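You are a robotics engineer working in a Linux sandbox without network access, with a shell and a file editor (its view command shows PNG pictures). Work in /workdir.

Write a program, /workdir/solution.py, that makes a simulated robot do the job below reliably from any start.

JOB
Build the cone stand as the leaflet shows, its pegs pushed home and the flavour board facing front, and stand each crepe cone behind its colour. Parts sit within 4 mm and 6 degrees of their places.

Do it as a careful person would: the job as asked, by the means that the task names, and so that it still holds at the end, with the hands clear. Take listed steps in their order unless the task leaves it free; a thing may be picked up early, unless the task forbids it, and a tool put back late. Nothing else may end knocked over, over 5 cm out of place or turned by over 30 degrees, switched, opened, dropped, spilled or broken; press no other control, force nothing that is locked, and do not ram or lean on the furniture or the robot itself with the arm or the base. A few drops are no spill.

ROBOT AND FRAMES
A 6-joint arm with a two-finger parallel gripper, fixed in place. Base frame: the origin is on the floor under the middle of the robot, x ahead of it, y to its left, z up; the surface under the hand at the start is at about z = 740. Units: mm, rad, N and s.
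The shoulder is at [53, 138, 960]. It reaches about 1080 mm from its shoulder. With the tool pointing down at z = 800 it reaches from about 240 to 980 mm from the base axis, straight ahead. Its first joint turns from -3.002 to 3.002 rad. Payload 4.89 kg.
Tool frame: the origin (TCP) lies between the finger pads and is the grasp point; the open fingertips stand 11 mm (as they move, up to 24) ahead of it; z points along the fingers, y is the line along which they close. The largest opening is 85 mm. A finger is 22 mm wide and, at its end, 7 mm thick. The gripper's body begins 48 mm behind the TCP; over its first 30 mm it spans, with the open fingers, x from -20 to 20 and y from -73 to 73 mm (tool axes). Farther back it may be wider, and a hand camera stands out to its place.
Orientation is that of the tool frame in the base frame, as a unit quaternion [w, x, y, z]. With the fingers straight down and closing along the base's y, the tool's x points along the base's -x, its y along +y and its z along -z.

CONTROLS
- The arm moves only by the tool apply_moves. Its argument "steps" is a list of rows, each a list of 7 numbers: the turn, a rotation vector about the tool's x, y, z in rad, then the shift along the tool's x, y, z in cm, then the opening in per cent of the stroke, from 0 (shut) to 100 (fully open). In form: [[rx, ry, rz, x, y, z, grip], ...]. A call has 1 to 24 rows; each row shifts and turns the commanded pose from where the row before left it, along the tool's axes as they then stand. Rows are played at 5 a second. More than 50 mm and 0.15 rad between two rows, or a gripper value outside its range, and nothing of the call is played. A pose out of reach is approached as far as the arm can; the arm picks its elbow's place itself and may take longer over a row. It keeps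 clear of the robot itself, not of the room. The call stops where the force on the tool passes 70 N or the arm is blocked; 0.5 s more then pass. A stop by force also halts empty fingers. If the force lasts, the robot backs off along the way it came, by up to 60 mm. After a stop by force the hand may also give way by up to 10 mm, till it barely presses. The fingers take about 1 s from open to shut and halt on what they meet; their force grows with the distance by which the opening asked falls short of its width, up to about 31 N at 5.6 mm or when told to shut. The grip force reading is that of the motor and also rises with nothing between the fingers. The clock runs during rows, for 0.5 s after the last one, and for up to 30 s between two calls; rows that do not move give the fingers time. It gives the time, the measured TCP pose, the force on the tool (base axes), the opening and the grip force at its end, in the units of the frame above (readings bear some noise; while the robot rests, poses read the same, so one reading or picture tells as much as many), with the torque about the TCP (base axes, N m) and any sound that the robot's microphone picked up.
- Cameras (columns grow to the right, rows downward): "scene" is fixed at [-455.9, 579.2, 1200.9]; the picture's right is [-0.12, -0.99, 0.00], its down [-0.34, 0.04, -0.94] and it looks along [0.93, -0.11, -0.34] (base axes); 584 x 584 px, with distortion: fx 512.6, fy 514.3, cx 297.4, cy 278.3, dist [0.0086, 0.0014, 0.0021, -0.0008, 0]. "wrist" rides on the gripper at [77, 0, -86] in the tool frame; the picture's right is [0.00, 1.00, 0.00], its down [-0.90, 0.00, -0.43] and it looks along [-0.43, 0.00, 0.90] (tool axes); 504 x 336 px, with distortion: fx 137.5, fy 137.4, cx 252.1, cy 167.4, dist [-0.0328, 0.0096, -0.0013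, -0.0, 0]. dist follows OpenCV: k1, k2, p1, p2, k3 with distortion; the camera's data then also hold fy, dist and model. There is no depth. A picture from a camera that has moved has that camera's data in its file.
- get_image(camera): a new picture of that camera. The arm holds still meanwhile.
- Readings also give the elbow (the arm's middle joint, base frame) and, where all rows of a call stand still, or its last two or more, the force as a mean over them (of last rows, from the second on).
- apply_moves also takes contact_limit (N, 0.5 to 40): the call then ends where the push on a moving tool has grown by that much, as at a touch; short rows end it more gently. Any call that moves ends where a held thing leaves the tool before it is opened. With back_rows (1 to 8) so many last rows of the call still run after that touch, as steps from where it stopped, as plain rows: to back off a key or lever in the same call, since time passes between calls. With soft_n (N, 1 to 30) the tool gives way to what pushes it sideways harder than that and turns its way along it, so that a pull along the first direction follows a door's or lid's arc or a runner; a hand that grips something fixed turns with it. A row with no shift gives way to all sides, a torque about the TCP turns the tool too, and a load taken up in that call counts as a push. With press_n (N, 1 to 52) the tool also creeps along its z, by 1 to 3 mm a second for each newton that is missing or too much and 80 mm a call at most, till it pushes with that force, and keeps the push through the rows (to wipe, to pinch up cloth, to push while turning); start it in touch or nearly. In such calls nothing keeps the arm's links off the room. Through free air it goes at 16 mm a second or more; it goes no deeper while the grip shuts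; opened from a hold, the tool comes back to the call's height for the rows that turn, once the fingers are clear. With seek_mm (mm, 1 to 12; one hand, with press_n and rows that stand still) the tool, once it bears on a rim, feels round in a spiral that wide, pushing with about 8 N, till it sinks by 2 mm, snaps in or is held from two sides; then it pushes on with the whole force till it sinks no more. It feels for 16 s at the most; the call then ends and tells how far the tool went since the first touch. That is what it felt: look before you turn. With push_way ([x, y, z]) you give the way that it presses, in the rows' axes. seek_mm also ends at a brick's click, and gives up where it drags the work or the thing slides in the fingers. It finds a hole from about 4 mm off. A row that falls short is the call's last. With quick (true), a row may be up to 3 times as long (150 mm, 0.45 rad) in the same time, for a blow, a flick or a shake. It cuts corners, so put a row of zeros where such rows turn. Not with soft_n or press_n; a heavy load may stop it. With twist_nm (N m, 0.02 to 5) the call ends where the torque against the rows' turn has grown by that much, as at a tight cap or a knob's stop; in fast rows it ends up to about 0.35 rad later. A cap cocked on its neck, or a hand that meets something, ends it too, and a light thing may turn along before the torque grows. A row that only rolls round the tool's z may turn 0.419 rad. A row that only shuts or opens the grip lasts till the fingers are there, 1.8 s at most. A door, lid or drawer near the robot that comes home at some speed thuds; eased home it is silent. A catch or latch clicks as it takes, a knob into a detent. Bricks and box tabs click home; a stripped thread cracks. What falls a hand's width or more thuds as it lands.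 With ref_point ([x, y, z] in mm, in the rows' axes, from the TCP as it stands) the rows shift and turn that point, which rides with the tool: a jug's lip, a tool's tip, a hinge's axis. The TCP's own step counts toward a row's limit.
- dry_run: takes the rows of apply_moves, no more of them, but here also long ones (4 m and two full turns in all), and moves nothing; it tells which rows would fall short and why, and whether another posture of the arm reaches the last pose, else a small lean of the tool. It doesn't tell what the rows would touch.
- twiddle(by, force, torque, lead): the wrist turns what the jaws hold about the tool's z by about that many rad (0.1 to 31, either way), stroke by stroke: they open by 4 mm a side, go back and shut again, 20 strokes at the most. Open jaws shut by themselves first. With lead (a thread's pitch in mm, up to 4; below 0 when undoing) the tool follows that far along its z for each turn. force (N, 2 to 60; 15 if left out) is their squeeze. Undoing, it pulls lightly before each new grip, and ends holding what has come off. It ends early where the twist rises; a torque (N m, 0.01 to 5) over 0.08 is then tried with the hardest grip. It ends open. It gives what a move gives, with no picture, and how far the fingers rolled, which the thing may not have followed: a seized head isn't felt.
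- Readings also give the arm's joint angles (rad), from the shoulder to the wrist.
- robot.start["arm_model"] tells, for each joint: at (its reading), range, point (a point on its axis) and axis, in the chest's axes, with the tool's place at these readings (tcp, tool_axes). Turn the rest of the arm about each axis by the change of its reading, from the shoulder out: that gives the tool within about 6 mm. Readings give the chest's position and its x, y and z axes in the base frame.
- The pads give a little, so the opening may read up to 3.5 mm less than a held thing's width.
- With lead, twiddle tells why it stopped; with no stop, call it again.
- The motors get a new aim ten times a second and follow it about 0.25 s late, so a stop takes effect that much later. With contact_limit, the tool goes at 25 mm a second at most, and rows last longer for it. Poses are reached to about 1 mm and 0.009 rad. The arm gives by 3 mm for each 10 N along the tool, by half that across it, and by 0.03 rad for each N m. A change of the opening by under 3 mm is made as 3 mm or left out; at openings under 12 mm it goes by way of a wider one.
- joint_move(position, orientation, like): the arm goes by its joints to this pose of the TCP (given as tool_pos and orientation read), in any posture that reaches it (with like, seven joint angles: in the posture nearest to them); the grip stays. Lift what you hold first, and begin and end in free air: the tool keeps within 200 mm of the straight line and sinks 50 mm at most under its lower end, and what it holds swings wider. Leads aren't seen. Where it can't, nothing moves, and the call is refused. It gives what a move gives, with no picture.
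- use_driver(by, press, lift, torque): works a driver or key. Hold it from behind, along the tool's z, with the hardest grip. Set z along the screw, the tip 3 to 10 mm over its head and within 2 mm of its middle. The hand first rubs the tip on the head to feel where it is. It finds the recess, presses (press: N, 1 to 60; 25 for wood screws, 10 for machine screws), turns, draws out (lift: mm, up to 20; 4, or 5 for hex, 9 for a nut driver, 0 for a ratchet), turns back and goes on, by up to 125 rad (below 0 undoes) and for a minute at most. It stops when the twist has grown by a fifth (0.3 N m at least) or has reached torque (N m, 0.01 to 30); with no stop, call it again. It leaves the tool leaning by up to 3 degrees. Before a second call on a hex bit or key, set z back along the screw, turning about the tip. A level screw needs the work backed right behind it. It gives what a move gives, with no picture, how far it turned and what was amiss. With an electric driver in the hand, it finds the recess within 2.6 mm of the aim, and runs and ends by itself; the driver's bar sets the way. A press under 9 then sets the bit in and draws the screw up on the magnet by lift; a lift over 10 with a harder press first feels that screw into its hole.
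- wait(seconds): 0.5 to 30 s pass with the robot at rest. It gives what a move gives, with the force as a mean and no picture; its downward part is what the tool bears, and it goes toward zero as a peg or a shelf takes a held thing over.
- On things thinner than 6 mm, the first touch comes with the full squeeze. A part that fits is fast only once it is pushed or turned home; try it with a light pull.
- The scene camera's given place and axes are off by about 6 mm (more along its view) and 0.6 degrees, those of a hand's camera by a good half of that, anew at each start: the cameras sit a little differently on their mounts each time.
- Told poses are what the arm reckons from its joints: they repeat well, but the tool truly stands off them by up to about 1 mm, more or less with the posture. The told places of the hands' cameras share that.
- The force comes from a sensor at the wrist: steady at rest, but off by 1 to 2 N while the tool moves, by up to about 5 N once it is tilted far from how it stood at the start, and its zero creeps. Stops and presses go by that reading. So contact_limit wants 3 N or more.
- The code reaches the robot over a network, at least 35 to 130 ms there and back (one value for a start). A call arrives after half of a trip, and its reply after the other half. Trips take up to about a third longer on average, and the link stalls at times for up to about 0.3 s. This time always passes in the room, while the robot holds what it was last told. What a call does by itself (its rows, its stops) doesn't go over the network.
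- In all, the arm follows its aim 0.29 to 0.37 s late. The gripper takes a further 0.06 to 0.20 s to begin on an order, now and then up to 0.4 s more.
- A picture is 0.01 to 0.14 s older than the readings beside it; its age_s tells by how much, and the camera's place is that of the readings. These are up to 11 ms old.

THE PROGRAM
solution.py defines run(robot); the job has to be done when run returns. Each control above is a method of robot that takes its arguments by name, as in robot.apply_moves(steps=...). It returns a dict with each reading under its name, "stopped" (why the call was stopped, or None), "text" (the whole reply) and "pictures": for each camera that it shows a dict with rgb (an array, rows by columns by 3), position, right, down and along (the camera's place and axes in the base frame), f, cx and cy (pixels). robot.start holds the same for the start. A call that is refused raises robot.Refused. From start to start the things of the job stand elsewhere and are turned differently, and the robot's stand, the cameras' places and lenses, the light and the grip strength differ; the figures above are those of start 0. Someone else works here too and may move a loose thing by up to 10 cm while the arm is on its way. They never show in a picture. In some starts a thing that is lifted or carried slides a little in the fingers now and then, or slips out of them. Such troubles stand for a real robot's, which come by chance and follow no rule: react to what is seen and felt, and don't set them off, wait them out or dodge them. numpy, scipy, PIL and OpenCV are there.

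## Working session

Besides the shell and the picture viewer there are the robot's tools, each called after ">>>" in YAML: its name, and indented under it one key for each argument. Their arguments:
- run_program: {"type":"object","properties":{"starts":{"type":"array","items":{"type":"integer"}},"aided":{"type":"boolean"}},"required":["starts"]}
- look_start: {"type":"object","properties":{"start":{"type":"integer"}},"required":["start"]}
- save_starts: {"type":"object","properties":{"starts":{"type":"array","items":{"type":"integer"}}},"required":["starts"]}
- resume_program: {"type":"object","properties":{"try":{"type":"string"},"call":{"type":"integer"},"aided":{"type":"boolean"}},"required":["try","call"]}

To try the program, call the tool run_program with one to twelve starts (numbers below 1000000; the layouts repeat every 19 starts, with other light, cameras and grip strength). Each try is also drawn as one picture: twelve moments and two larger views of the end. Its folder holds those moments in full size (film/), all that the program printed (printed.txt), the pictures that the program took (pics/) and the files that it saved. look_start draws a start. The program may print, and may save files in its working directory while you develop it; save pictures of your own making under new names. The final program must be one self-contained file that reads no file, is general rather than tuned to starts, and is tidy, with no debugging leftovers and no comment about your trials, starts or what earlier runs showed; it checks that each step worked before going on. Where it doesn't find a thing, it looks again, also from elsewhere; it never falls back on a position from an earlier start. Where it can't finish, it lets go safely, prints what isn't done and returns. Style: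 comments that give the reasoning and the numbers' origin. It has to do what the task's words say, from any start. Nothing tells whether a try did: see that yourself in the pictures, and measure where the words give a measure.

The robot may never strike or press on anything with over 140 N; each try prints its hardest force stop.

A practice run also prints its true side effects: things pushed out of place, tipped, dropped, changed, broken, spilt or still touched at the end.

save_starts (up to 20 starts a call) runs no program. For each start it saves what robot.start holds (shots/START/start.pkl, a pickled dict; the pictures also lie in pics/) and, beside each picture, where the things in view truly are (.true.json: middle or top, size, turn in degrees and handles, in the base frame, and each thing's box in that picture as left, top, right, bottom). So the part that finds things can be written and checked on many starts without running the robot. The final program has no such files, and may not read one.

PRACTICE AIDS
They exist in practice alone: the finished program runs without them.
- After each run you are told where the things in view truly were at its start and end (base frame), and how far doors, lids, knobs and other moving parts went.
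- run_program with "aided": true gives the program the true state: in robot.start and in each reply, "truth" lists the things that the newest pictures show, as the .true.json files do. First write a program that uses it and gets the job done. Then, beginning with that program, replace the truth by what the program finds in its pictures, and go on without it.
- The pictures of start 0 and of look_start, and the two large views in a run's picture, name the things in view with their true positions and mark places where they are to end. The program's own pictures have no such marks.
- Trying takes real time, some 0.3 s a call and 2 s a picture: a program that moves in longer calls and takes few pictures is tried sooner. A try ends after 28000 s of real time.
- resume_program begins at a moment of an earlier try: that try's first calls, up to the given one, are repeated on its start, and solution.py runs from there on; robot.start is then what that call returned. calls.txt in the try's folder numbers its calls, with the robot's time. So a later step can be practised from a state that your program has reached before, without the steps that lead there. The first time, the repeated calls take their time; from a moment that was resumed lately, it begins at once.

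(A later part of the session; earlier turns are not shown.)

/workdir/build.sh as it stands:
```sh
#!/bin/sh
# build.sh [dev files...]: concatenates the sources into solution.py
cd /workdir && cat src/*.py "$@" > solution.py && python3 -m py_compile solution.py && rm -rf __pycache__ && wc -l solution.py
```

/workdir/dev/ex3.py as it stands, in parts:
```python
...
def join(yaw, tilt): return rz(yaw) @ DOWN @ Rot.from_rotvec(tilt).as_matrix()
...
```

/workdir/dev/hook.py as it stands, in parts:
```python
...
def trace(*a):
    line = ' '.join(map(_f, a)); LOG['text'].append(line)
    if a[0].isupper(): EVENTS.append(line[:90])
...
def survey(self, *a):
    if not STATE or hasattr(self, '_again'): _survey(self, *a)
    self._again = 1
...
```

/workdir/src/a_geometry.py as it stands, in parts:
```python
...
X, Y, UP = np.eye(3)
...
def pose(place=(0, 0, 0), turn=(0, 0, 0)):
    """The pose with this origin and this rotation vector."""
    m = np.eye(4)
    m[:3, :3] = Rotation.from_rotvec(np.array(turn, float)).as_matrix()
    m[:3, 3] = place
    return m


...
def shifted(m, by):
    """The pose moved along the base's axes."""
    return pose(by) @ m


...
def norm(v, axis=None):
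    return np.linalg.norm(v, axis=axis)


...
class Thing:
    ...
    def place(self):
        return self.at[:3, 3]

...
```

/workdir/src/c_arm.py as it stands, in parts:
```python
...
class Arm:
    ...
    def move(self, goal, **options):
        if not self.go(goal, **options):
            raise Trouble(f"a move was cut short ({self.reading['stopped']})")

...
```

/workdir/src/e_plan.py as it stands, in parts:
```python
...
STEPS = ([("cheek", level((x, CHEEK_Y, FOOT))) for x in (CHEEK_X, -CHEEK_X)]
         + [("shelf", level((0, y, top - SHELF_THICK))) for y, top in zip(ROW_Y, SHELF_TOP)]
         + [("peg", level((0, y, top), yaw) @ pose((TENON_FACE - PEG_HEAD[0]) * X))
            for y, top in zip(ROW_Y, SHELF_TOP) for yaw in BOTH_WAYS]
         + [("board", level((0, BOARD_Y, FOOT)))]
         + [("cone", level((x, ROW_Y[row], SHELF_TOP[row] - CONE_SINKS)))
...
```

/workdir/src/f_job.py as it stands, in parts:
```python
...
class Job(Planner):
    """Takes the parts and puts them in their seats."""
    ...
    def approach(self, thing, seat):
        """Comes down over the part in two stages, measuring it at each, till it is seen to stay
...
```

```bash
cd /workdir && for r in runs/018* runs/019* runs/020* runs/021*; do echo "== $r"; grep -a -o 'cone [0-9].*' $r/trace.txt | cut -c1-260; done; tail -n 25 dev/ex2.py | cut -c1-220
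```

```text
== runs/018_start0
cone 0.93 [839.3 184.9 744.5]
cone 0.93 [787.6 237.1 744.5]
cone 0.97 [735.4 289.3 744.5]
cone 0.97 [789.1 342.7 744.5]
cone 0.93 [892.6 239.0 744.5]
cone 0.92 [840.8 290.6 744.5]
cone 1.00 [0.415 -0.358 0.000]
cone 0.98 [0.024 0.218 0.000]
cone 0 48.3:49.1/2.1 48.3:49.1/2.9 48.3:49.6/3.5 48.3:49.6/3.5 48.3:49.6/2.5 48.3:49.6/3.2 48.3:49.6/3.8 48.3:49.6/3.0 48.3:49.1/2.6 48.3:49.1/3.4 48.3:49.6/3.5 48.3:49.6/2.8
cone 0.96 [1.7 -1.6 0.0]
cone 0.96 [-0.038 0.048 0.000]
cone 1 51.0:51.2/0.1 50.5:51.2/0.0 50.0:50.0/0.1 49.5:49.6/1.2 49.0:49.6/0.1 48.5:49.6/1.5 48.0:56.8/0.8
cone 0.97 [2.4 -1.1 0.0]
cone 0.96 [-0.167 0.304 0.000]
cone 2 50.0:50.0/0.4 0.6 49.5:50.0/0.7 0.5 49.0:49.6/1.1 1.1 48.5:49.6/2.1 2.3 48.0:47.9/0.1 0.1
cone 0.96 [-0.2 -1.2 0.0]
cone 0.96 [0.9 0.3 0.0]
cone 3 50.5:50.8/0.1 lift -0.70 50.8/0.0 [789.0, 341.0, 814.0] 50.0:50.0/0.7 lift -0.40 50.0/0.3 [789.0, 341.0, 814.0] 49.5:50.0/0.1 lift -0.50 50.0/0.8 [789.0, 341.0, 814.0] 49.0:49.6/1.4 lift -1.10 49.6/1.1 [789.0, 341.0, 833.0] 48.5:49.1/2.0 lift -1.30 49.1
cone 0.95 [0.8 -0.9 0.0]
cone 0.96 [0.5 0.0 0.0]
cone 4 48.3:49.1/2.8 [-0.2 -1.1 -0.2] 48.3:46.4/21.8 [ 0.6 -0.2 -0.5] 48.3:48.8/0.0 [-0.1  0.  -0.7] 48.3:49.1/1.0 [ 0.  -1.4  0.1] 48.3:48.5/1.2 [-0.2  1.6  0.4]
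== runs/019_start0
cone 0.90 [839.6 185.0 744.5]
cone 0.95 [787.6 237.2 744.5]
cone 0.96 [789.1 343.0 744.5]
cone 0.97 [735.5 289.5 744.5]
cone 0.92 [893.0 239.1 744.5]
cone 0.92 [840.6 290.9 744.5]
cone 0.000 0.000 [-0.0 0.0 -1.0] 0
cone 1.00 [0.281 -0.422 0.000]
cone 0.97 [0.404 0.206 0.000]
cone 26 49 3 49.6/0.8 49.1/0.1 CLOSE
cone 0.000 0.000 [-0.0 0.0 -1.0] 0
cone 0.98 [1.1 -0.6 0.0]
cone 0.97 [-0.282 0.305 0.000]
cone 26 48 2 48.8/0.3 CLOSE
cone 0.000 0.000 [-0.0 0.0 -1.0] 0
cone 0.99 [1.1 -0.1 0.0]
cone 0.93 [0.123 -0.039 0.000]
cone 26 47 23 49.1/4.8 48.8/6.2 48.8/5.9 49.1/5.7 48.5/5.6 48.5/3.5 48.8/6.3 48.8/6.0 48.5/3.3 48.5/3.1 48.5/2.9 48.5/3.4 48.5/2.5 48.5/2.7 48.5/3.6 48.5/3.1 48.5/3.7 48.5/5.2 48.5/4.0 47.9/2.7 48.5/3.7 46.4/0.1 CLOSE
cone 0.000 0.000 [-0.0 0.0 -1.0] 0
cone 0.95 [0.051 -0.465 0.000]
cone 0.96 [0.6 -0.1 0.0]
cone 12 49 3 49.6/2.8 53.2/1.2 CLOSE
cone 0.000 0.000 [-0.0 0.0 -1.0] 0
cone 0.94 [0.9 -0.9 0.0]
cone 0.94 [0.6 0.3 0.0]
cone 12 48 13 49.6/4.1 49.6/6.7 49.6/3.9 49.6/6.6 49.6/3.8 49.1/5.5 49.1/3.6 49.6/5.4 49.6/6.1 49.6/4.1 48.8/11.4 49.1/1.2 CLOSE
cone 1.73 1.50 [0.1 0.0 -1.0] 0
cone 0.97 [2.0 -1.9 0.0]
cone 0.97 [0.094 0.031 0.000]
cone 12 47 6 48.8/5.0 48.8/6.3 48.8/8.5 48.8/7.0 47.3/0.2 CLOSE
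== runs/019_start6
cone 0.88 [734.7 175.4 744.9]
cone 0.94 [684.4 333.3 744.9]
cone 0.89 [682.5 227.7 744.9]
cone 0.91 [630.6 280.1 744.9]
cone 0.86 [788.6 228.8 744.9]
cone 0.88 [736.0 281.1 744.9]
cone 0.95 [-0.266 0.069 0.000]
cone 0.87 [-0.040 0.324 0.000]
cone 26 49 25 49.9/1.5 49.9/0.7 49.3/1.4 49.9/1.0 49.9/0.9 49.5/1.7 49.9/1.2 49.5/2.4 49.9/1.1 49.5/2.6 49.5/1.1 49.5/1.8 49.5/1.4 49.5/0.5 49.5/2.0 49.5/0.9 49.5/0.2 49.3/1.3 49.5/1.6 49.5/0.9 49.3/1.2 49.5/1.4 49.3/1.9 49.9/1.3 49.3/1.5
cone 0.94 [-0.223 0.385 0.000]
cone 0.89 [0.425 0.413 0.000]
cone 26 48 25 49.3/3.0 49.3/3.1 49.3/4.5 49.5/3.7 49.3/2.9 49.3/3.9 49.5/3.6 49.3/2.8 49.3/3.5 49.5/4.3 49.3/3.5 49.3/3.2 49.3/4.3 49.3/4.1 49.3/3.6 49.3/2.7 49.5/4.0 49.5/3.6 49.5/3.9 49.3/3.1 49.3/3.8 49.5/3.6 49.3/2.8 49.3/4.2 49.3/3.6
cone 0.87 [-0.2 0.5 0.0]
cone 0.90 [-0.3 0.7 0.0]
cone 26 47 25 48.8/5.0 48.8/6.8 48.8/6.6 49.3/4.9 48.8/7.2 48.8/5.2 48.8/7.9 49.3/5.4 48.8/7.6 49.3/4.4 49.3/7.7 48.8/7.4 49.3/4.9 48.8/7.0 49.3/4.8 48.8/5.0 48.8/4.3 48.4/6.6 48.8/5.0 49.3/5.3 48.8/5.1 48.4/3.6 48.8/4.0 48.4/5.9 48.4/4.0
cone 0.94 [1.0 2.8 0.0]
cone 0.87 [-0.2 0.6 0.0]
cone 12 49 12 49.5/2.0 49.5/1.0 49.5/2.5 49.9/1.6 49.5/2.5 49.9/1.3 49.5/2.5 49.5/2.7 49.9/2.2 49.5/1.8 49.3/0.0 CLOSE
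cone 0.98 [1.3 3.8 0.0]
cone 0.83 [-0.179 0.437 0.000]
cone 12 48 25 45.1/0.1 48.0/0.1 48.0/0.1 48.0/0.1 48.4/0.1 48.4/0.1 48.4/0.1 48.4/0.2 48.4/0.1 48.4/0.2 48.4/0.1 48.4/0.1 48.4/0.1 48.4/0.1 48.4/0.0 48.4/0.1 48.4/0.1 48.4/0.1 48.4/0.1 48.4/0.0 48.4/0.0 48.4/0.1 48.4/0.0 48.4/0.1 48.4/0.1
cone 0.92 [0.4 2.8 0.0]
cone 0.91 [-0.2 1.0 0.0]
cone 12 47 6 48.8/8.5 48.4/6.4 48.4/5.1 48.8/4.2 44.0/21.4 CLOSE
== runs/020_start0
cone 0.93 [839.6 184.6 744.5]
cone 0.93 [787.7 237.1 744.5]
cone 0.98 [735.4 289.2 744.5]
cone 0.96 [789.0 342.8 744.5]
cone 0.92 [892.7 238.9 744.5]
cone 0.93 [840.6 290.6 744.5]
cone 1.00 [0.214 -0.145 0.000]
cone 0.96 [0.427 0.053 0.000]
cone 0.99 [0.9 -0.2 0.0]
cone 0.96 [-0.042 -0.049 0.000]
cone 0.97 [3.0 -0.4 0.0]
cone 0.96 [-0.7 0.1 0.0]
cone 0.96 [0.0 -0.8 0.0]
cone 0.97 [1.0 0.1 0.0]
cone 0.98 [2.3 -1.1 0.0]
cone 0.96 [0.5 0.3 0.0]
cone 1.73 1.50 [0.1 0.0 -1.0] 0
cone 0.95 [4.0 -0.7 0.0]
cone 0.98 [0.421 -0.279 0.000]
== runs/020_start6
cone 0.87 [734.3 175.2 744.9]
cone 0.93 [684.4 333.3 744.9]
cone 0.90 [682.4 227.5 744.9]
cone 0.91 [630.4 280.1 744.9]
cone 0.85 [788.4 228.8 744.9]
cone 0.89 [735.9 281.0 744.9]
cone 0.97 [-0.092 -0.253 0.000]
cone 0.92 [0.306 0.396 0.000]
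cone 0.95 [-0.090 0.258 0.000]
cone 0.87 [0.5 0.1 0.0]
cone 0.89 [0.1 0.9 0.0]
cone 0.84 [-0.1 0.5 0.0]
== runs/020_start8
cone 0.99 [649.8 280.5 744.5]
cone 0.98 [594.7 227.7 744.5]
cone 0.95 [697.4 121.2 744.5]
cone 0.95 [646.3 174.1 744.5]
cone 0.96 [752.1 174.0 744.5]
cone 0.99 [700.9 227.3 744.5]
cone 1.00 [0.060 -0.124 0.000]
cone 0.96 [0.337 -0.240 0.000]
cone 1.00 [0.6 0.9 0.0]
cone 0.96 [-0.076 0.176 0.000]
cone 1.00 [0.008 0.280 0.000]
cone 0.98 [0.8 0.2 0.0]
== runs/021_start0
cone 0.91 [839.8 184.7 744.5]
cone 0.93 [787.6 236.9 744.5]
cone 0.98 [735.5 289.2 744.5]
cone 0.96 [789.0 342.7 744.5]
cone 0.93 [893.1 238.8 744.5]
cone 0.91 [840.7 290.5 744.5]
cone 1.00 [-0.092 0.346 0.000]
cone 0.97 [0.481 0.142 0.000]
cone 45.00 40 force 6.20 7.83 11.60 47.3/6.2~ 47.3/6.8~ 46.8/7.7 46.8/7.6 46.8/8.8 ... 46.8/8.0 46.8/8.1 47.3/7.4~ 46.8/7.4
cone 0.99 [1.0 0.0 0.0]
cone 0.97 [0.288 0.291 0.000]
cone 48.00 1 force 0 0.000 0 47.9/0.1!~ ... 47.9/0.1!~
cone 0.97 [1.4 -0.0 0.0]
cone 0.94 [-0.8 0.4 0.0]
cone 45.50 40 force 6.20 7.36 8.50 47.6/7.4~ 47.6/6.5~ 47.6/7.7 47.6/7.2 47.6/7.9 ... 47.6/7.0~ 47.6/6.6~ 47.6/8.5 47.6/6.9~
cone 0.98 [0.082 -0.021 0.000]
cone 0.99 [0.5 0.6 0.0]
cone 47.00 2 force 5.30 5.30 5.30 48.8/5.3 53.2/1.5!~ ... 48.8/5.3 53.2/1.5!~
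cone 0.98 [0.7 0.4 0.0]
cone 0.95 [0.6 0.2 0.0]
cone 46.50 3 force 7.80 9.50 11.20 48.5/7.8~ 47.9/11.2 47.9/3.1!~ ... 48.5/7.8~ 47.9/11.2 47.9/3.1!~
cone 1.73 1.50 [0.1 0.0 -1.0] 0
cone 0.98 [1.7 0.4 0.0]
cone 0.98 [0.7 -0.4 0.0]
cone 46.00 26 force 5.80 8.04 8.90 48.5/8.5~ 48.5/8.2~ 48.5/8.6~ 48.5/8.2~ 48.5/8.0~ ... 47.9/8.3 47.9/7.5 47.6/5.8~ 51.7/1.0!~
== runs/021_start6
cone 0.87 [734.5 175.2 744.8]
cone 0.92 [684.3 333.3 744.8]
cone 0.94 [630.5 280.0 744.8]
cone 0.90 [682.5 227.5 744.8]
cone 0.86 [788.4 228.9 744.8]
cone 0.88 [736.0 280.9 744.8]
cone 0.000 0.000 [-0.0 0.0 -1.0] 0
cone 1.00 [-0.039 -0.091 0.000]
cone 0.91 [-0.256 0.433 0.000]
cone 45.00 2 force 2.90 2.90 2.90 45.5/2.9~ 46.0/2.4!~ ... 45.5/2.9~ 46.0/2.4!~
cone 0.000 0.000 [-0.0 0.0 -1.0] 0
cone 0.94 [0.173 0.006 0.000]
cone 0.87 [0.294 0.356 0.000]
cone 46.00 4 force 1.00 5.90 8.50 48.4/8.2 45.1/8.5~ 46.4/1.0 46.4/0.0! ... 48.4/8.2 45.1/8.5~ 46.4/1.0 46.4/0.0!
cone 0.000 0.000 [-0.0 0.0 -1.0] 0
cone 0.87 [-0.028 0.350 0.000]
cone 0.89 [-0.014 0.309 0.000]
cone 48.00 1 force 0 0.000 0 48.4/0.1!~ ... 48.4/0.1!~
cone 0.000 0.000 [-0.0 0.0 -1.0] 0
cone 0.97 [0.2 1.1 0.0]
cone 0.89 [-0.092 0.334 0.000]
cone 47.00 40 force 1.20 2.33 12.20 48.8/6.2~ 48.8/4.9 48.0/12.2 48.4/3.7 48.4/3.2 ... 48.4/1.2 48.0/2.3 48.4/1.4 48.0/1.9~
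cone 0.000 0.000 [-0.0 0.0 -1.0] 0
cone 0.97 [0.5 1.6 0.0]
cone 0.90 [-0.061 0.409 0.000]
cone 46.50 35 force 4.30 6.04 9.10 48.8/5.8 48.8/6.6 48.8/7.6 48.8/7.5 48.8/7.4 ... 48.4/5.2 48.4/6.7 48.4/4.6 49.3/0.0!~
cone 0.000 0.000 [-0.0 0.0 -1.0] 0
cone 0.95 [0.4 1.7 0.0]
cone 0.89 [-0.2 0.6 0.0]
cone 45.50 40 force 6.80 9.02 10.80 48.8/9.9~ 48.0/10.8 48.0/10.0 48.0/7.5~ 47.5/9.5 ... 47.5/9.6 48.0/7.7 48.0/6.8~ 48.0/7.4
== runs/021_start8
cone 0.98 [594.6 227.5 744.4]
cone 1.00 [649.8 280.4 744.4]
cone 0.95 [697.3 121.0 744.4]
cone 0.94 [646.0 174.3 744.4]
cone 0.97 [752.3 173.6 744.4]
cone 0.99 [700.9 227.1 744.4]
cone 0.000 0.000 [-0.0 0.0 -1.0] 0
cone 1.00 [0.6 -0.0 0.0]
cone 0.97 [-0.192 -0.264 0.000]
cone 48.00 40 force 2.20 3.04 4.30 49.1/2.4 49.1/3.0 49.1/3.1 49.1/3.2 49.1/2.7 ... 49.1/2.8 49.1/3.1 49.1/2.8 49.1/2.9
cone 0.000 0.000 [-0.0 0.0 -1.0] 0
cone 1.00 [1.0 0.6 0.0]
cone 0.97 [0.014 0.053 0.000]
cone 47.00 39 force 2.00 4.88 6.80 48.8/4.4 48.8/3.8 48.8/6.8 48.8/4.4 48.8/6.5 ... 48.4/4.0 48.4/3.5 48.0/2.0 47.6/0.0!~
cone 0.000 0.000 [-0.0 0.0 -1.0] 0
cone 1.00 [0.7 1.3 0.0]
cone 0.96 [-0.048 -0.066 0.000]
cone 46.50 40 force 5.30 6.03 6.80 48.8/5.8 48.8/6.0 48.8/6.0 48.8/6.0 48.8/5.8 ... 49.1/6.3 49.1/6.0 49.1/5.8 49.1/5.7
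cone 0.000 0.000 [-0.0 0.0 -1.0] 0
cone 1.00 [-0.9 0.9 0.0]
cone 0.98 [0.320 0.123 0.000]
cone 46.00 40 force 5.70 6.11 7.30 48.4/7.1~ 48.4/6.3 48.4/6.6 48.4/5.7 48.4/5.8 ... 48.4/5.9 48.4/5.8 48.4/6.3 48.4/6.6
cone 0.000 0.000 [-0.0 0.0 -1.0] 0
cone 1.00 [-0.0 1.8 0.0]
cone 0.98 [-0.040 0.046 0.000]
cone 45.50 40 force 5.80 7.39 8.80 48.4/8.2~ 48.4/8.5 48.4/7.7~ 48.4/8.2~ 48.4/7.5~ ... 48.4/6.4 48.4/6.1 48.0/8.1~ 48.4/6.5
cone 0.000 0.000 [-0.0 0.0 -1.0] 0
cone 1.00 [0.1 2.9 0.0]
cone 0.97 [0.463 -0.138 0.000]
cone 45.00 40 force 7.30 8.12 8.90 48.0/8.6 48.0/8.1 48.0/8.0 48.0/8.6~ 48.0/8.9~ ... 47.6/8.2~ 47.6/8.2~ 47.6/8.0~ 47.6/8.2~
        a.go([520, 400, 1000], down(np.radians(yaw)))
        view('plinth', np.array(pl) + [0, 0, 40], d, yaw, pit)
    a.go([450, 450, 1050], down(np.radians(45)))
    for yaw in (45, 142, -38):
        a.go(np.r_[a.cp[:2], 1050], down(np.radians(yaw)))
        view('cheek', [405, 624, 890], 150, yaw, 64.5)
    a.go(np.r_[a.cp[:2], 1050], down(np.radians(-38)))
    a.go([330, 680, 1050], down(np.radians(-38)))
    view('cheek', [383, 641, 860], 155, -38, 20, 0)
    a.go(np.r_[a.cp[:2], 1050], down(np.radians(-38)))
    a.go(np.r_[470, 570, 1050], down(np.radians(142)))
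    view('cheek', [427, 607, 870], 150, 142, 30)
    view('cheek', [427, 607, 850], 150, 142, 20, 0)
    a.go(np.r_[470, 570, 1050], down(np.radians(142)))
    a.go([290, 471, 1000], down(np.radians(45)))
    for yaw in (41, -49, 131):
        view('shelf', [290, 471, 752], 150, yaw, 64.5)
    for yaw in (143, 53, -37):
        view('peg', [198, 717, 748], 115, yaw, 64.5)
    a.go([150, 600, 1100], down(np.radians(45)))
    for yaw in (173, 83):
        a.go([-200, 550, 1080], down(np.radians(yaw)))
        for g in ((100, 60, 35, 19, 10, 0) if yaw == 173 else (100, 10)):
            a.go(a.cp, a.cR, g, still=6); shot('grip', 'scene')
            if yaw == 173: shot('gripw')
```

```bash
cd /workdir && for r in runs/022* runs/023* runs/024*; do echo "== $r"; grep -a -o 'cone [0-9] .*' $r/trace.txt | cut -c1-200; done; ls runs/024_start0; cat runs/024_start0/printed.txt | head -20
```

```text
== runs/022_start0
cone 1 50.8/0.0/+0.2!~
cone 5 49.1/3.5/+2.5 49.1/3.1/-2.2 49.1/3.1/+2.7 49.6/3.1/-2.5 44.9/16.1/+2.4!
cone 1 45.2/18.9/-2.7!
cone 1 45.2/19.8/+2.4!
== runs/022_start6
cone 1 48.0/0.2/-0.2!~
cone 8 48.8/3.4/+1.9 49.3/3.6/-2.5 48.8/3.2/+2.2 49.3/4.3/-1.5 49.3/3.4/+2.0 48.8/3.4/-2.7 | 48.8/2.8/+2.5 46.0/26.0/-0.6!
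cone 1 48.4/0.0/+0.1!~
cone 1 48.0/0.1/-0.2!~
== runs/023_start0
cone 1 first:47.9/0.0!
cone 6 f3.0 w2.8 a2.7 t3.8 d5.8 wait:48.5/0.0!
cone 1 first:50.8/1.2!
cone 1 first:48.5/0.0!
cone 1 first:51.7/0.9!
cone 6 f2.7 w2.7 a3.7 t3.6 d3.1 wait:49.1/1.3!
== runs/023_start6
cone 1 first:48.0/0.1!
== runs/024_start0
cone 0 plain 50.8/0.0!(2.0s) 47.9/0.2 47.9/0.0 47.9/0.2
cone 1 rise 49.1/3.4(3.1s) 49.1/3.0 49.1/3.1 49.1/3.2
cone 2 back 48.8/0.1(2.6s) 48.8/0.1 48.8/0.0 48.8/0.1
cone 3 twiddle 43.2/0.0 43.2/0.1 43.2/0.1 43.2/0.1
cone 4 deep 48.5/0.1!(1.8s) 48.5/0.1 48.5/0.0 48.5/0.0
cone 5 rise2 47.9/0.0!(2.0s) 47.9/0.0 47.9/0.1 47.9/0.0
== runs/024_start19
cone 0 deep 49.1/2.6(1.3s) 49.1/2.5 49.1/2.6 49.1/2.5
cone 1 rise2 49.1/3.9(2.3s) 49.1/3.5 49.1/3.8 49.1/3.6
cone 2 plain 49.1/3.7(1.2s) 49.1/4.0 49.1/3.5 49.1/3.7
cone 3 rise 49.7/0.0!(2.2s) 49.7/0.2 49.7/0.1 49.7/0.1
cone 4 back 49.7/0.1(2.5s) 49.7/0.1 49.7/0.0 49.7/0.0
cone 5 twiddle 35.6/0.0 35.6/0.1 35.6/0.1 35.6/0.0
== runs/024_start6
cone 0 back 48.8/0.8(2.6s) 48.8/0.8 48.8/0.3 48.8/0.6
cone 1 twiddle 40.0/0.0 40.0/0.1 40.0/0.0 40.0/0.0
cone 2 deep 49.3/2.5(1.3s) 49.3/1.7 49.3/2.2 49.3/2.3
cone 3 rise2 49.3/3.5(2.5s) 49.3/3.2 49.3/3.1 49.3/3.3
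cone 4 plain 49.3/4.4(1.3s) 49.3/3.3 49.3/3.7 49.3/3.7
cone 5 rise 49.3/4.2(3.2s) 49.3/3.9 49.3/4.2 49.3/4.1
calls.txt
film
film.png
log.pkl
pics
printed.txt
solution.py
trace.txt
Not in place: cheek, cheek, shelf, shelf, peg, peg, peg, peg, board, cone, cone, cone, cone, cone, cone.
built 0 cpu 44 
```

```bash
cd /workdir && for r in 018_start0 019_start0 020_start0 021_start0 022_start0 023_start0; do echo "=== $r"; awk '/^def build\(self\)/{p=1} p' runs/$r/solution.py | cut -c1-230; done
```

```text
=== 018_start0
def build(self):
    self.survey(); arm = self.arm
    cones = sorted([t for t in self.loose if t.name == 'cone'], key=lambda t: norm(t.place[:2]))
    def g(o):
        try: arm.grip(o)
        except Trouble as e: trace('LEFT', o)
        return '%.1f:%.1f/%.1f' % (o, arm.width, arm.reading['gripper_force'])
    for k, thing in enumerate(cones[:5]):
        grip, back = self.approach(thing, STEPS[9][1]); tool = thing.at @ grip.tool
        arm.move(tool, step=8)
        out = []
        if k == 0:
            for i in range(12):
                out.append(g(48.3)); g(58); arm.move(arm.aim @ level(0, .08 * (1 if arm.posture(tool)[1] < 0 else -1)))
        if k == 1:
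            for o in np.arange(51, 43, -.5):
                out.append(g(o)); g(61)
                if EVENTS: break
        if k == 2:
            for o in np.arange(50, 43, -.5):
                g(o + 3.3); out.append(g(o)); arm.play([np.zeros(6)] * 3); out.append('%.1f' % arm.reading['gripper_force']); g(o + 7)
                if len(EVENTS) > 1: break
        if k == 3:
            for o in np.arange(50.5, 47.5, -.5):
                out.append(g(o)); f0 = self.arm.robot.wait(seconds=1)['contact_force'][2]
                try:
                    arm.move(shifted(tool, 20 * UP), step=5); f1 = self.arm.robot.wait(seconds=1)
                    r = arm.robot.get_image(camera='wrist'); z = min([t['centre'] for t in r['truth']], key=lambda c: norm(c - thing.middle))
                    out.append('lift %.2f %.1f/%.1f %s' % (f1['contact_force'][2] - f0, f1['width'], f1['gripper_force'], z))
                except Trouble: out.append('lost')
                arm.move(tool, step=5); g(61)
        if k == 4:
            for d in (1, 2, 3, 5, -3):
                arm.move(tool @ pose(d * Y)); out.append(g(48.3)); out.append(str(arm.force)); g(64)
        trace('cone', k, *out); g(66); arm.move(shifted(tool, 60 * UP), step=15)
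Job.build = build
=== 019_start0
def build(self):
    self.survey(); arm = self.arm
    cones = sorted([t for t in self.loose if t.name == 'cone'], key=lambda t: norm(t.place[:2]))
    def g(o):
        try: arm.grip(o)
        except Trouble as e: trace('left', o, arm.reading['text'][:600].replace('\n', ' | ')); return True
        if arm.reading['gripper_force'] > 12: trace('hard', arm.reading['text'][:600].replace('\n', ' | ')); return True
    rng = np.random.default_rng(int(arm.robot.start['tool_pos'][0]))
    P = [(26, 49), (26, 48), (26, 47), (12, 49), (12, 48), (12, 47)]
    for k, thing in enumerate(cones):
        grip, back = self.approach(thing, STEPS[9][1]); depth, ask = P[k]; tool = thing.at @ grip.tool @ pose((depth - 26) * UP)
        arm.move(tool, step=8)
        out = []
        for i in range(25):
            bad = g(ask); out.append('%.1f/%.1f' % (arm.width, arm.reading['gripper_force']))
            if bad: out.append('CLOSE'); break
            if g(61): out.append('OPEN'); break
            arm.move(tool @ level((0, rng.uniform(-1, 1), 0), rng.uniform(-.1, .1)))
        trace('cone', depth, ask, len(out), *out); g(66); arm.move(shifted(tool, 60 * UP), step=15)
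Job.build = build
=== 020_start0
def build(self):
    self.survey(); arm = self.arm
    cones = sorted([t for t in self.loose if t.name == 'cone'], key=lambda t: norm(t.place[:2]))
    def raw(rows, **k):
        r = arm.reading = arm.robot.apply_moves(steps=[[0, 0, 0, 0, 0, dz / 10, o / .85] for dz, o in rows], **k); arm.opening = rows[-1][1]
        bad = bool(r['stopped']) or r['gripper_force'] > 12 or r['width'] < arm.opening - 1.2
        return bad, '%.1f/%.1f/%+.1f' % (r['width'], r['gripper_force'], arm.force @ arm.at[:3, 1]) + '!' * bad
    P = [('centre', 0, [(0, 48)], {}), ('off2', 2, [(0, 48)], {}), ('slow', 2, [(0, o) for o in np.linspace(60, 48, 20)], {}),
         ('onefinger', 4, [(0, 52)], {}), ('soft', 2, [(0, 48)] * 4, dict(soft_n=1)), ('long', 0, [(0, 48)] * 24, {})]
    for k, thing in enumerate(cones):
        grip, back = self.approach(thing, STEPS[9][1]); name, off, rows, opt = P[k]; tool = thing.at @ grip.tool
        arm.move(tool, step=8); out = []
        for i in range(14):
            arm.aim = arm.at; arm.move(tool @ level((0, off * (-1) ** i, 0), .05 * (-1) ** i))
            bad, s = raw(rows, **opt); out.append(s)
            if not bad: bad, s = raw([(0, rows[-1][1])] * 3); out[-1] += '>' + s[5:-5] + '!' * bad
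            if bad: break
            if raw([(0, 63)])[0]: out.append('OPEN'); break
        trace('cone', name, len(out), *out); raw([(0, 66)]); arm.aim = arm.at; arm.move(shifted(tool, 60 * UP), step=15)
Job.build = build
=== 021_start0
def build(self):
    self.survey(); arm = self.arm
    cones = sorted([t for t in self.loose if t.name == 'cone'], key=lambda t: norm(t.place[:2]))
    rng = np.random.default_rng(int(arm.robot.start['tool_pos'][0]))
    def raw(rows, **k):
        t = arm.reading['time_s']
        r = arm.reading = arm.robot.apply_moves(steps=[[0, 0, 0, 0, 0, dz / 10, o / .85] for dz, o in rows], **k); arm.opening = rows[-1][1]
        bad = bool(r['stopped'] or r['gripper_force'] > 19 or r['width'] < arm.opening - 1.2 or (r['gripper_force'] < .5 and arm.opening < 49))
        return bad, '%.1f/%.1f' % (r['width'], r['gripper_force']) + '!' * bad + '~' * bool(r['time_s'] - t > 1.65)
    for thing, ask in zip(cones, rng.permutation([48, 47, 46.5, 46, 45.5, 45])):
        grip, back = self.approach(thing, STEPS[9][1]); tool = thing.at @ grip.tool
        arm.move(tool, step=8); out = []
        for i in range(40):
            bad, s = raw([(0, ask)]); out.append(s)
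            if bad: break
            if raw([(0, rng.uniform(55, 70))])[0]: out.append('OPEN'); break
        f = [float(s.split('/')[1].strip('!~')) for s in out[:-1]] or [0]
        trace('cone', ask, len(out), 'force', min(f), np.mean(f), max(f), *out[:5], '...', *out[-4:]); raw([(0, 66)]); arm.aim = arm.at; arm.move(shifted(tool, 60 * UP), step=15)
Job.build = build
=== 022_start0
def build(self):
    self.survey(); arm = self.arm
    cones = sorted([t for t in self.loose if t.name == 'cone'], key=lambda t: norm(t.place[:2]))
    def raw(rows, **k):
        t = arm.reading['time_s']
        r = arm.reading = arm.robot.apply_moves(steps=[[0, 0, 0, 0, 0, dz / 10, o / .85] for dz, o in rows], **k); arm.opening = rows[-1][1]
        bad = bool(r['stopped'] or r['gripper_force'] > 10 or r['width'] < arm.opening - 1.2 or (r['gripper_force'] < .5 and arm.opening < 49))
        return bad, '%.1f/%.1f/%+.1f' % (r['width'], r['gripper_force'], arm.force @ arm.at[:3, 1]) + '!' * bad + '~' * bool(r['time_s'] - t > 1.65)
    for k, thing in enumerate(cones):
        grip, back = self.approach(thing, STEPS[9][1]); tool = thing.at @ grip.tool
        arm.move(tool, step=8); out = []
        for i, off in enumerate([3 * (-1) ** (k + i) for i in range(6)] + [0] * 8):
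            arm.aim = arm.at; arm.move(tool @ pose(off * Y))
            bad, s = raw([(0, 48)]); out.append(s + ' |' * (i == 5))
            if bad: break
            if raw([(0, 61)])[0]: out.append('OPEN'); break
        trace('cone', len(out), *out); raw([(0, 66)]); arm.aim = arm.at; arm.move(shifted(tool, 60 * UP), step=15)
Job.build = build
=== 023_start0
def build(self):
    self.survey(); arm = self.arm
    cones = sorted([t for t in self.loose if t.name == 'cone'], key=lambda t: norm(t.place[:2]))
    def raw(rows, **k):
        t = arm.reading['time_s']
        r = arm.reading = arm.robot.apply_moves(steps=[[0, 0, 0, 0, 0, dz / 10, o / .85] for dz, o in rows], **k); arm.opening = rows[-1][1]
        bad = bool(r['stopped'] or r['gripper_force'] > 10 or r['width'] < arm.opening - 1.2 or (r['gripper_force'] < .5 and arm.opening < 49))
        return bad, '%.1f/%.1f' % (r['width'], r['gripper_force']) + '!' * bad
    for k, thing in enumerate(cones):
        grip, back = self.approach(thing, STEPS[9][1]); tool = thing.at @ grip.tool
        arm.move(tool, step=8); out = []
        V = ['dir', 'wait', 'away', 'turn']; V = V[k % 4:] + V[:k % 4]
        for i, v in enumerate(['first'] + V * 4):
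            arm.aim = arm.at
            if v == 'first': raw([(0, 56)]); raw([(0, 61)])
            if v == 'dir': raw([(0, 66)]); raw([(0, 61)])
            if v == 'wait': arm.robot.wait(seconds=12)
            if v == 'away': arm.move(shifted(tool, 110 * UP), step=20); arm.move(tool, step=10)
            if v == 'turn': tool = tool @ level(0, .3 * (1 if k < 5 else (-1) ** (i // 4))); arm.move(tool)
            bad, s = raw([(0, 48)]); out.append(v + ':' + s if bad else v[0] + s[5:])
            if bad: break
            if raw([(0, 61)])[0]: out.append('OPEN'); break
        trace('cone', len(out), *out); raw([(0, 66)]); arm.aim = arm.at; arm.move(shifted(tool, 60 * UP), step=15)
Job.build = build
```

```bash
cd /workdir && for r in runs/020* runs/022* runs/023*; do echo "== $r"; grep -a -v -E 'discover|spot|calib|plan|point|stand' $r/trace.txt | cut -c1-330; done; grep -a -h gripped runs/01[67]*/trace.txt | sed 's/.*gripped//' | awk '{print $1, $2}' | sort -n | uniq -c | tr '\n' ';'
```

```text
== runs/020_start0
stopped stopped in row 1: the held thing left the tool; the commanded pose is now the measured one
cone centre 1 57.6/0.0/-0.0!
cone off2 14 49.1/3.7/-2.0>3.7 49.1/3.0/+2.8>3.1 49.1/3.8/-2.2>3.6 49.1/2.8/+2.0>2.8 49.1/3.0/-2.4>3.3 49.1/2.7/+2.6>2.6 49.1/3.3/-2.1>3.4 49.1/3.0/+2.9>2.8 49.1/3.3/-2.2>2.8 49.1/2.6/+2.9>2.9 49.1/3.2/-2.6>3.2 49.1/3.0/+2.4>2.6 49.1/3.8/-2.2>3.5 49.1/2.4/+2.4>2.3
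stopped stopped in row 20: the held thing left the tool; the commanded pose is now the measured one
cone slow 1 47.9/0.5/-0.8!
cone onefinger 14 52.4/1.1/-1.8>0.4 52.4/1.1/+1.8>0.7 52.9/0.7/-0.8>0.3 52.9/0.8/+1.5>0.5 52.0/1.2/-1.8>0.9 52.4/0.6/+1.8>0.4 52.9/0.5/-1.0>0.9 52.9/0.5/+2.0>0.6 52.4/0.9/-1.4>0.7 52.4/1.5/+2.2>0.7 52.9/1.4/-1.4>0.1 52.0/1.1/+2.1>0.8 52.4/0.7/-1.5>0.9 52.9/1.5/+2.5>1.6
stopped stopped in row 4: the held thing left the tool; the commanded pose is now the measured one
cone soft 13 49.1/3.1/-1.4>2.6 49.1/3.5/+0.7>4.1 49.1/2.6/-0.1>2.8 49.6/2.9/+1.0>3.7 49.1/3.2/-0.7>3.0 49.6/3.7/+0.9>3.3 49.1/2.8/-0.4>3.0 49.1/3.5/+1.5>3.0 49.1/3.3/-0.0>2.6 49.1/3.5/+0.9>3.2 49.1/2.3/-0.3>3.0 49.6/4.0/+1.2>3.4 48.5/0.1/+0.4!
stopped stopped in row 5: the held thing left the tool; the commanded pose is now the measured one
cone long 1 50.8/1.4/-0.5!
== runs/020_start6
cone centre 1 44.9/23.4/-0.5!
stopped stopped in row 1: the held thing left the tool; the commanded pose is now the measured one
cone off2 1 48.4/0.1/-0.3!
crash Traceback (most recent call last):
  File "solution.py", line 2152, in run
    try: _run(Proxy(robot))
         ~~~~^^^^^^^^^^^^^^
  File "solution.py", line 2070, in run
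    job.build()
    ~~~~~~~~~^^
  File "solution.py", line 2175, in build
    bad, s = raw(rows, **opt); out.append(s)
             ~~~^^^^^^^^^^^^^
  File "solution.py", line 2167, in raw
    return bad, '%.1f/%.1f/%+.1f' % (r['width'], r['gripper_force'], arm.force @ arm.at[:3, 1]) + '!' * bad
                                                                                                  ~~~~^~~~~
TypeError: can't multiply sequence by non-int of type 'numpy.bool'

== runs/020_start8
cone centre 14 49.5/2.5/-1.1>3.0 49.5/3.1/+0.0>3.0 49.5/2.4/+0.3>3.1 49.1/3.1/+0.6>2.9 49.1/3.2/-0.9>3.0 49.1/2.9/+0.6>2.7 49.1/2.9/-0.6>3.4 49.5/3.1/-0.5>3.0 49.1/2.7/-1.0>2.5 49.1/2.8/+0.2>3.2 49.5/2.5/-0.2>3.6 49.1/2.9/+1.3>3.1 49.1/3.2/-0.5>3.3 49.1/3.3/-1.2>3.2
cone off2 14 49.1/2.7/-2.6>3.0 49.1/3.3/+2.3>3.8 49.1/2.4/-2.5>1.9 49.1/2.6/+2.0>3.2 49.1/2.6/-2.9>3.1 49.5/3.5/+2.2>3.1 49.1/2.9/-2.1>2.5 49.1/3.9/+1.8>3.1 49.1/2.5/-2.2>3.4 49.1/3.7/+1.8>3.2 49.1/2.7/-2.7>2.6 49.1/3.3/+1.8>3.3 49.1/2.9/-2.3>3.4 49.1/3.0/+1.8>2.8
crash Traceback (most recent call last):
  File "solution.py", line 2152, in run
    try: _run(Proxy(robot))
         ~~~~^^^^^^^^^^^^^^
  File "solution.py", line 2070, in run
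    job.build()
    ~~~~~~~~~^^
  File "solution.py", line 2175, in build
    bad, s = raw(rows, **opt); out.append(s)
             ~~~^^^^^^^^^^^^^
  File "solution.py", line 2167, in raw
    return bad, '%.1f/%.1f/%+.1f' % (r['width'], r['gripper_force'], arm.force @ arm.at[:3, 1]) + '!' * bad
                                                                                                  ~~~~^~~~~
TypeError: can't multiply sequence by non-int of type 'numpy.bool'

== runs/022_start0
stopped stopped in row 1: the held thing left the tool; the commanded pose is now the measured one
cone 1 50.8/0.0/+0.2!~
cone 5 49.1/3.5/+2.5 49.1/3.1/-2.2 49.1/3.1/+2.7 49.6/3.1/-2.5 44.9/16.1/+2.4!
cone 1 45.2/18.9/-2.7!
cone 1 45.2/19.8/+2.4!
cone 14 49.1/2.3/-2.1 49.1/3.2/+2.9 49.1/2.9/-2.4 49.1/3.0/+2.6 49.1/3.2/-2.3 49.6/3.1/+2.8 | 49.1/2.4/-0.7 49.1/2.8/-1.0 49.1/2.8/+0.3 49.1/3.0/-0.0 49.1/2.6/+1.8 49.1/3.4/+0.1 49.1/3.0/-0.3 49.1/3.2/+0.1
cone 14 49.1/2.7/+1.0 49.1/3.7/-2.5 49.1/3.0/+2.5 49.1/2.3/-2.6 49.1/3.3/+2.1 49.1/2.5/-2.2 | 49.1/3.0/+1.9 49.1/2.6/+1.2 49.1/3.4/+1.5 49.1/2.9/+0.1 49.1/3.1/+0.1 49.1/2.9/+0.3 49.1/3.5/+0.1 49.1/2.4/+0.4
== runs/022_start6
stopped stopped in row 1: the held thing left the tool; the commanded pose is now the measured one
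cone 1 48.0/0.2/-0.2!~
stopped stopped in row 1: the held thing left the tool; the commanded pose is now the measured one
cone 14 49.3/2.9/+1.5 49.3/3.3/-2.9 49.3/4.0/+2.5 49.3/3.7/-3.1 49.3/3.6/+2.6 49.3/2.8/-2.8 | 49.3/4.3/+1.1 49.3/3.9/+1.7 49.3/3.9/+0.4 49.3/3.8/+0.2 49.3/3.8/-0.2 49.3/3.6/-0.4 49.3/3.1/-1.4 48.4/0.1/+0.1!~
cone 14 49.5/3.0/-3.1 49.3/3.1/+2.5 49.5/3.3/-2.6 49.3/3.3/+2.7 49.3/3.1/-2.9 49.5/3.8/+2.7 | 49.3/3.0/-1.1 49.3/2.9/+0.0 49.3/3.1/-1.3 49.3/3.7/-0.7 49.3/3.1/+0.1 49.3/3.9/-0.4 49.3/2.9/+0.1 49.3/3.4/-1.1
cone 8 48.8/3.4/+1.9 49.3/3.6/-2.5 48.8/3.2/+2.2 49.3/4.3/-1.5 49.3/3.4/+2.0 48.8/3.4/-2.7 | 48.8/2.8/+2.5 46.0/26.0/-0.6!
stopped stopped in row 1: the held thing left the tool; the commanded pose is now the measured one
cone 1 48.4/0.0/+0.1!~
stopped stopped in row 1: the held thing left the tool; the commanded pose is now the measured one
cone 1 48.0/0.1/-0.2!~
== runs/023_start0
stopped stopped in row 1: the held thing left the tool; the commanded pose is now the measured one
cone 1 first:47.9/0.0!
stopped stopped in row 1: the held thing left the tool; the commanded pose is now the measured one
cone 6 f3.0 w2.8 a2.7 t3.8 d5.8 wait:48.5/0.0!
stopped stopped in row 1: the held thing left the tool; the commanded pose is now the measured one
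cone 1 first:50.8/1.2!
stopped stopped in row 1: the held thing left the tool; the commanded pose is now the measured one
cone 1 first:48.5/0.0!
stopped stopped in row 1: the held thing left the tool; the commanded pose is now the measured one
cone 1 first:51.7/0.9!
stopped stopped in row 1: the held thing left the tool; the commanded pose is now the measured one
cone 6 f2.7 w2.7 a3.7 t3.6 d3.1 wait:49.1/1.3!
== runs/023_start6
stopped stopped in row 1: the held thing left the tool; the commanded pose is now the measured one
cone 1 first:48.0/0.1!
cone 17 f3.1 w3.7 a4.0 t4.4 d4.2 w3.7 a3.7 t3.4 d3.5 w3.2 a3.2 t4.1 d3.6 w3.3 a3.1 t3.5 d4.1
cone 17 f3.1 a3.2 t3.9 d3.2 w3.8 a3.1 t3.9 d3.8 w3.1 a3.8 t3.8 d3.7 w4.1 a3.5 t3.6 d3.5 w3.4
cone 17 f3.1 t3.3 d3.5 w3.4 a3.4 t3.6 d3.8 w3.4 a3.7 t3.3 d3.1 w3.7 a3.4 t3.8 d3.6 w3.4 a3.4
cone 17 f3.1 d3.7 w3.1 a3.7 t3.6 d3.6 w3.8 a3.8 t3.9 d4.2 w4.0 a3.2 t3.1 d4.3 w3.5 a4.0 t4.2
cone 17 f3.1 w3.6 a3.5 t4.0 d3.4 w3.5 a3.0 t3.4 d3.8 w3.6 a3.4 t3.4 d4.3 w3.8 a4.1 t3.6 d3.8
      1 7.90 31.30;      1 7.90 36.60;      1 8.00 30.80;      1 8.10 33.70;      1 8.20 30.90;      1 8.20 35.60;      1 15.80 34.80;      1 16.00 30.40;      3 16.00 30.70;      1 16.00 30.80;      2 16.00 30.90;      1 16.00 31.10;      2 16.00 31.20;      3 16.00 33.70;      1 16.00 33.90;      1 16.00 34.90;      1 16.00 35.20;      1 16.00 35.30;      2 16.00 35.70;      1 16.00 35.80;      1 16.00 36.30;      1 16.10 30.40;      2 16.10 30.90;      1 16.10 31.10;      1 16.10 31.20;      2 16.10 36.60;      1 16.10 36.70;      1 16.10 36.90;      1 16.10 37.00;      1 16.70 35.70;      1 25.80 35.40;      1 25.80 36.50;      1 25.90 30.80;      1 25.90 30.90;      1 26.00 30.40;      1 26.00 30.60;      1 26.00 33.60;      1 26.00 33.90;      1 26.00 36.40;      1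 26.00 37.10;      1 26.10 30.30;      1 26.10 30.90;      1 26.10 34.70;      1 26.10 34.80;      2 47.30 0.100;      1 47.30 0.20;      1 48.70 3.90;      1 48.70 4.20;      1 48.70 4.50;      1 48.70 5.00;      1 48.70 5.50;      1 48.70 6.30;      1 48.80 4.30;      1 48.80 5.00;      1 48.80 5.20;      1 48.80 6.20;      1 48.80 7.00;      1 48.80 7.10;      1 48.80 7.40;      1 48.80 7.50;      1 48.80 9.20;      1 49.00 5.80;      1 49.10 4.50;      1 49.10 4.60;      1 49.10 4.90;      1 49.20 4.50;      1 49.20 6.30;      2 49.30 3.80;      1 49.30 4.00;      1 49.30 4.40;      1 49.30 4.50;      1 49.30 4.70;      1 49.30 5.00;      2 49.30 5.10;      1 49.30 6.20;      1 55.90 29.50;      1 55.90 30.30;      1 55.90 30.40;      1 55.90 30.50;      1 56.00 32.80;      1 56.00 33.10;      1 56.10 34.20;      1 56.10 34.40;      2 56.10 34.80;      1 56.10 35.20;      1 56.10 35.60;      1 56.10 36.00;      1 56.20 30.00;      1 56.20 30.70;
```

```bash
cd /workdir
cat > dev/ex7.py <<'E'

def build(self):
    self.survey(); arm = self.arm; R = arm.robot
    d = R.dry_run(steps=[[0, 0, 0, 0, 0, 0, 100]]); trace('dry', list(d))
    def sample():
        return R.dry_run(steps=[[0, 0, 0, 0, 0, 0, 100]]) if 'width' in d else R.get_image(camera='wrist')
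    def series(ask, n, dz=.11):
        t0 = sample()['time_s']
        r = R.apply_moves(steps=[[0, 0, 0, 0, 0, -dz / 10, ask / .85]]); out = [r]
        for i in range(n): out.append(sample())
        arm.reading = R.apply_moves(steps=[[0, 0, 0, 0, 0, dz / 10, 100]]); arm.opening = 85; R.wait(seconds=.5)
        return ' '.join('%.1f:%.1f/%.1f' % (r['time_s'] - t0, r['width'], r['gripper_force']) for r in out)
    thing = [t for t in self.loose if t.name == 'shelf'][0]
    grip, back = self.approach(thing, STEPS[2][1]); tool = thing.at @ grip.tool @ pose(-2 * UP)
    arm.move(tool, step=8); arm.grip(0); arm.grip(85)
    for ask in (55.6, 55.2, 54.8, 54.4, 54, 53, 52):
        trace('exp shelf', ask, series(ask, 10))
    arm.aim = arm.at; arm.move(shifted(tool, 60 * UP), step=15)
    cones = sorted([t for t in self.loose if t.name == 'cone'], key=lambda t: norm(t.place[:2]))
    for k, thing in enumerate(cones):
        grip, back = self.approach(thing, STEPS[9][1]); tool = thing.at @ grip.tool
        arm.move(tool, step=8); arm.grip(72)
        trace('exp cone', k, series(48, 18)); arm.grip(66); arm.aim = arm.at; arm.move(shifted(tool, 60 * UP), step=15)
Job.build = build
E
./build.sh dev/hook.py dev/ex7.py
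```

```text
2183 solution.py
```

>>> run_program:
  starts: [0]
  aided: true

```text
start 0: the program ran to its end; ended at 74 s after 32 calls; force stops 0; side effects: none; picture: runs/025_start0/film.png
truly, at the start (base frame, mm): stand plinth middle [595.0, 458.0, 753.0], turned 132.0 degrees; stand cheek middle [383.0, 641.0, 825.0], turned -38.0 degrees; stand cheek middle [427.0, 607.0, 825.0], turned -38.0 degrees; cone shelf middle [290.0, 471.0, 746.0], turned -49.0 degrees; locking peg middle [198.0, 717.0, 748.0], turned -76.0 degrees; locking peg middle [729.0, 14.0, 748.0], turned -155.0 degrees; red crepe cone middle [841.0, 290.0, 814.0], turned -45.0 degrees; yellow crepe cone middle [840.0, 184.0, 814.0], turned -45.0 degrees; brown crepe cone middle [735.0, 289.0, 814.0], turned -45.0 degrees; cone shelf middle [583.0, 216.0, 746.0], turned -30.0 degrees; locking peg middle [285.0, 656.0, 748.0], turned 143.0 degrees; locking peg middle [750.0, 83.0, 748.0], turned -59.0 degrees; red crepe cone middle [894.0, 238.0, 814.0], turned -45.0 degrees; yellow crepe cone middle [788.0, 236.0, 814.0], turned -45.0 degrees; brown crepe cone middle [789.0, 342.0, 814.0], turned -45.0 degrees; flavour board middle [342.0, 795.0, 773.0], turned 68.0 degrees
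truly, at the end (base frame, mm): stand plinth middle [595.0, 458.0, 753.0], turned 132.0 degrees; stand cheek middle [383.0, 641.0, 825.0], turned -38.0 degrees; stand cheek middle [427.0, 607.0, 825.0], turned -38.0 degrees; cone shelf middle [290.0, 472.0, 746.0], turned -49.0 degrees; locking peg middle [198.0, 717.0, 748.0], turned -76.0 degrees; locking peg middle [729.0, 14.0, 748.0], turned -155.0 degrees; cone shelf middle [583.0, 216.0, 746.0], turned -30.0 degrees; locking peg middle [285.0, 656.0, 748.0], turned 143.0 degrees; locking peg middle [750.0, 83.0, 748.0], turned -59.0 degrees; yellow crepe cone middle [788.0, 236.0, 814.0], turned -45.0 degrees; flavour board middle [342.0, 795.0, 773.0], turned 68.0 degrees; grooved block middle [405.0, 624.0, 750.0], turned -38.0 degrees; grooved block middle [342.0, 795.0, 749.0], turned -22.0 degrees; leaflet middle [696.0, 670.0, 873.0], turned -48.0 degrees
 line 2070, in run
    job.build()
    ~~~~~~~~~^^
  File "solution.py", line 2176, in build
    trace('exp shelf', ask, series(ask, 10))
                            ~~~~~~^^^^^^^^^
  File "solution.py", line 2167, in series
    t0 = sample()['time_s']
         ~~~~~~~~^^^^^^^^^^
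KeyError: 'time_s'

built 0 cpu 36
```

```bash
cd /workdir && grep -a dry runs/025_start0/trace.txt | head -2; sed -i "s/if 'width' in d else R.get_image(camera='wrist')/if 0 else R.get_image(camera='wrist')/" dev/ex7.py && ./build.sh dev/hook.py dev/ex7.py
```

```text
dry (stopped text every row is in reach truth pictures)
2183 solution.py
```

>>> run_program:
  starts: [0]
  aided: true

```text
start 0: the program ran to its end; ended at 74 s after 32 calls; force stops 0; side effects: none; picture: runs/026_start0/film.png
truly, at the start (base frame, mm): stand plinth middle [595.0, 458.0, 753.0], turned 132.0 degrees; stand cheek middle [383.0, 641.0, 825.0], turned -38.0 degrees; stand cheek middle [427.0, 607.0, 825.0], turned -38.0 degrees; cone shelf middle [290.0, 471.0, 746.0], turned -49.0 degrees; locking peg middle [198.0, 717.0, 748.0], turned -76.0 degrees; locking peg middle [729.0, 14.0, 748.0], turned -155.0 degrees; red crepe cone middle [841.0, 290.0, 814.0], turned -45.0 degrees; yellow crepe cone middle [840.0, 184.0, 814.0], turned -45.0 degrees; brown crepe cone middle [735.0, 289.0, 814.0], turned -45.0 degrees; cone shelf middle [583.0, 216.0, 746.0], turned -30.0 degrees; locking peg middle [285.0, 656.0, 748.0], turned 143.0 degrees; locking peg middle [750.0, 83.0, 748.0], turned -59.0 degrees; red crepe cone middle [894.0, 238.0, 814.0], turned -45.0 degrees; yellow crepe cone middle [788.0, 236.0, 814.0], turned -45.0 degrees; brown crepe cone middle [789.0, 342.0, 814.0], turned -45.0 degrees; flavour board middle [342.0, 795.0, 773.0], turned 68.0 degrees
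truly, at the end (base frame, mm): stand plinth middle [595.0, 458.0, 753.0], turned 132.0 degrees; stand cheek middle [383.0, 641.0, 825.0], turned -38.0 degrees; stand cheek middle [427.0, 607.0, 825.0], turned -38.0 degrees; cone shelf middle [290.0, 471.0, 746.0], turned -49.0 degrees; locking peg middle [198.0, 717.0, 748.0], turned -76.0 degrees; locking peg middle [729.0, 14.0, 748.0], turned -155.0 degrees; cone shelf middle [583.0, 216.0, 746.0], turned -30.0 degrees; locking peg middle [285.0, 656.0, 748.0], turned 143.0 degrees; locking peg middle [750.0, 83.0, 748.0], turned -59.0 degrees; yellow crepe cone middle [788.0, 236.0, 814.0], turned -45.0 degrees; flavour board middle [342.0, 795.0, 773.0], turned 68.0 degrees; grooved block middle [405.0, 624.0, 750.0], turned -38.0 degrees; grooved block middle [342.0, 795.0, 749.0], turned -22.0 degrees; leaflet middle [696.0, 670.0, 873.0], turned -48.0 degrees
 line 2070, in run
    job.build()
    ~~~~~~~~~^^
  File "solution.py", line 2176, in build
    trace('exp shelf', ask, series(ask, 10))
                            ~~~~~~^^^^^^^^^
  File "solution.py", line 2167, in series
    t0 = sample()['time_s']
         ~~~~~~~~^^^^^^^^^^
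KeyError: 'time_s'

built 0 cpu 32
```

```bash
cd /workdir && grep -a -o 'exp .*' runs/026_start0/trace.txt
```

```text
exp shelf', ask, series(ask, 10))
```

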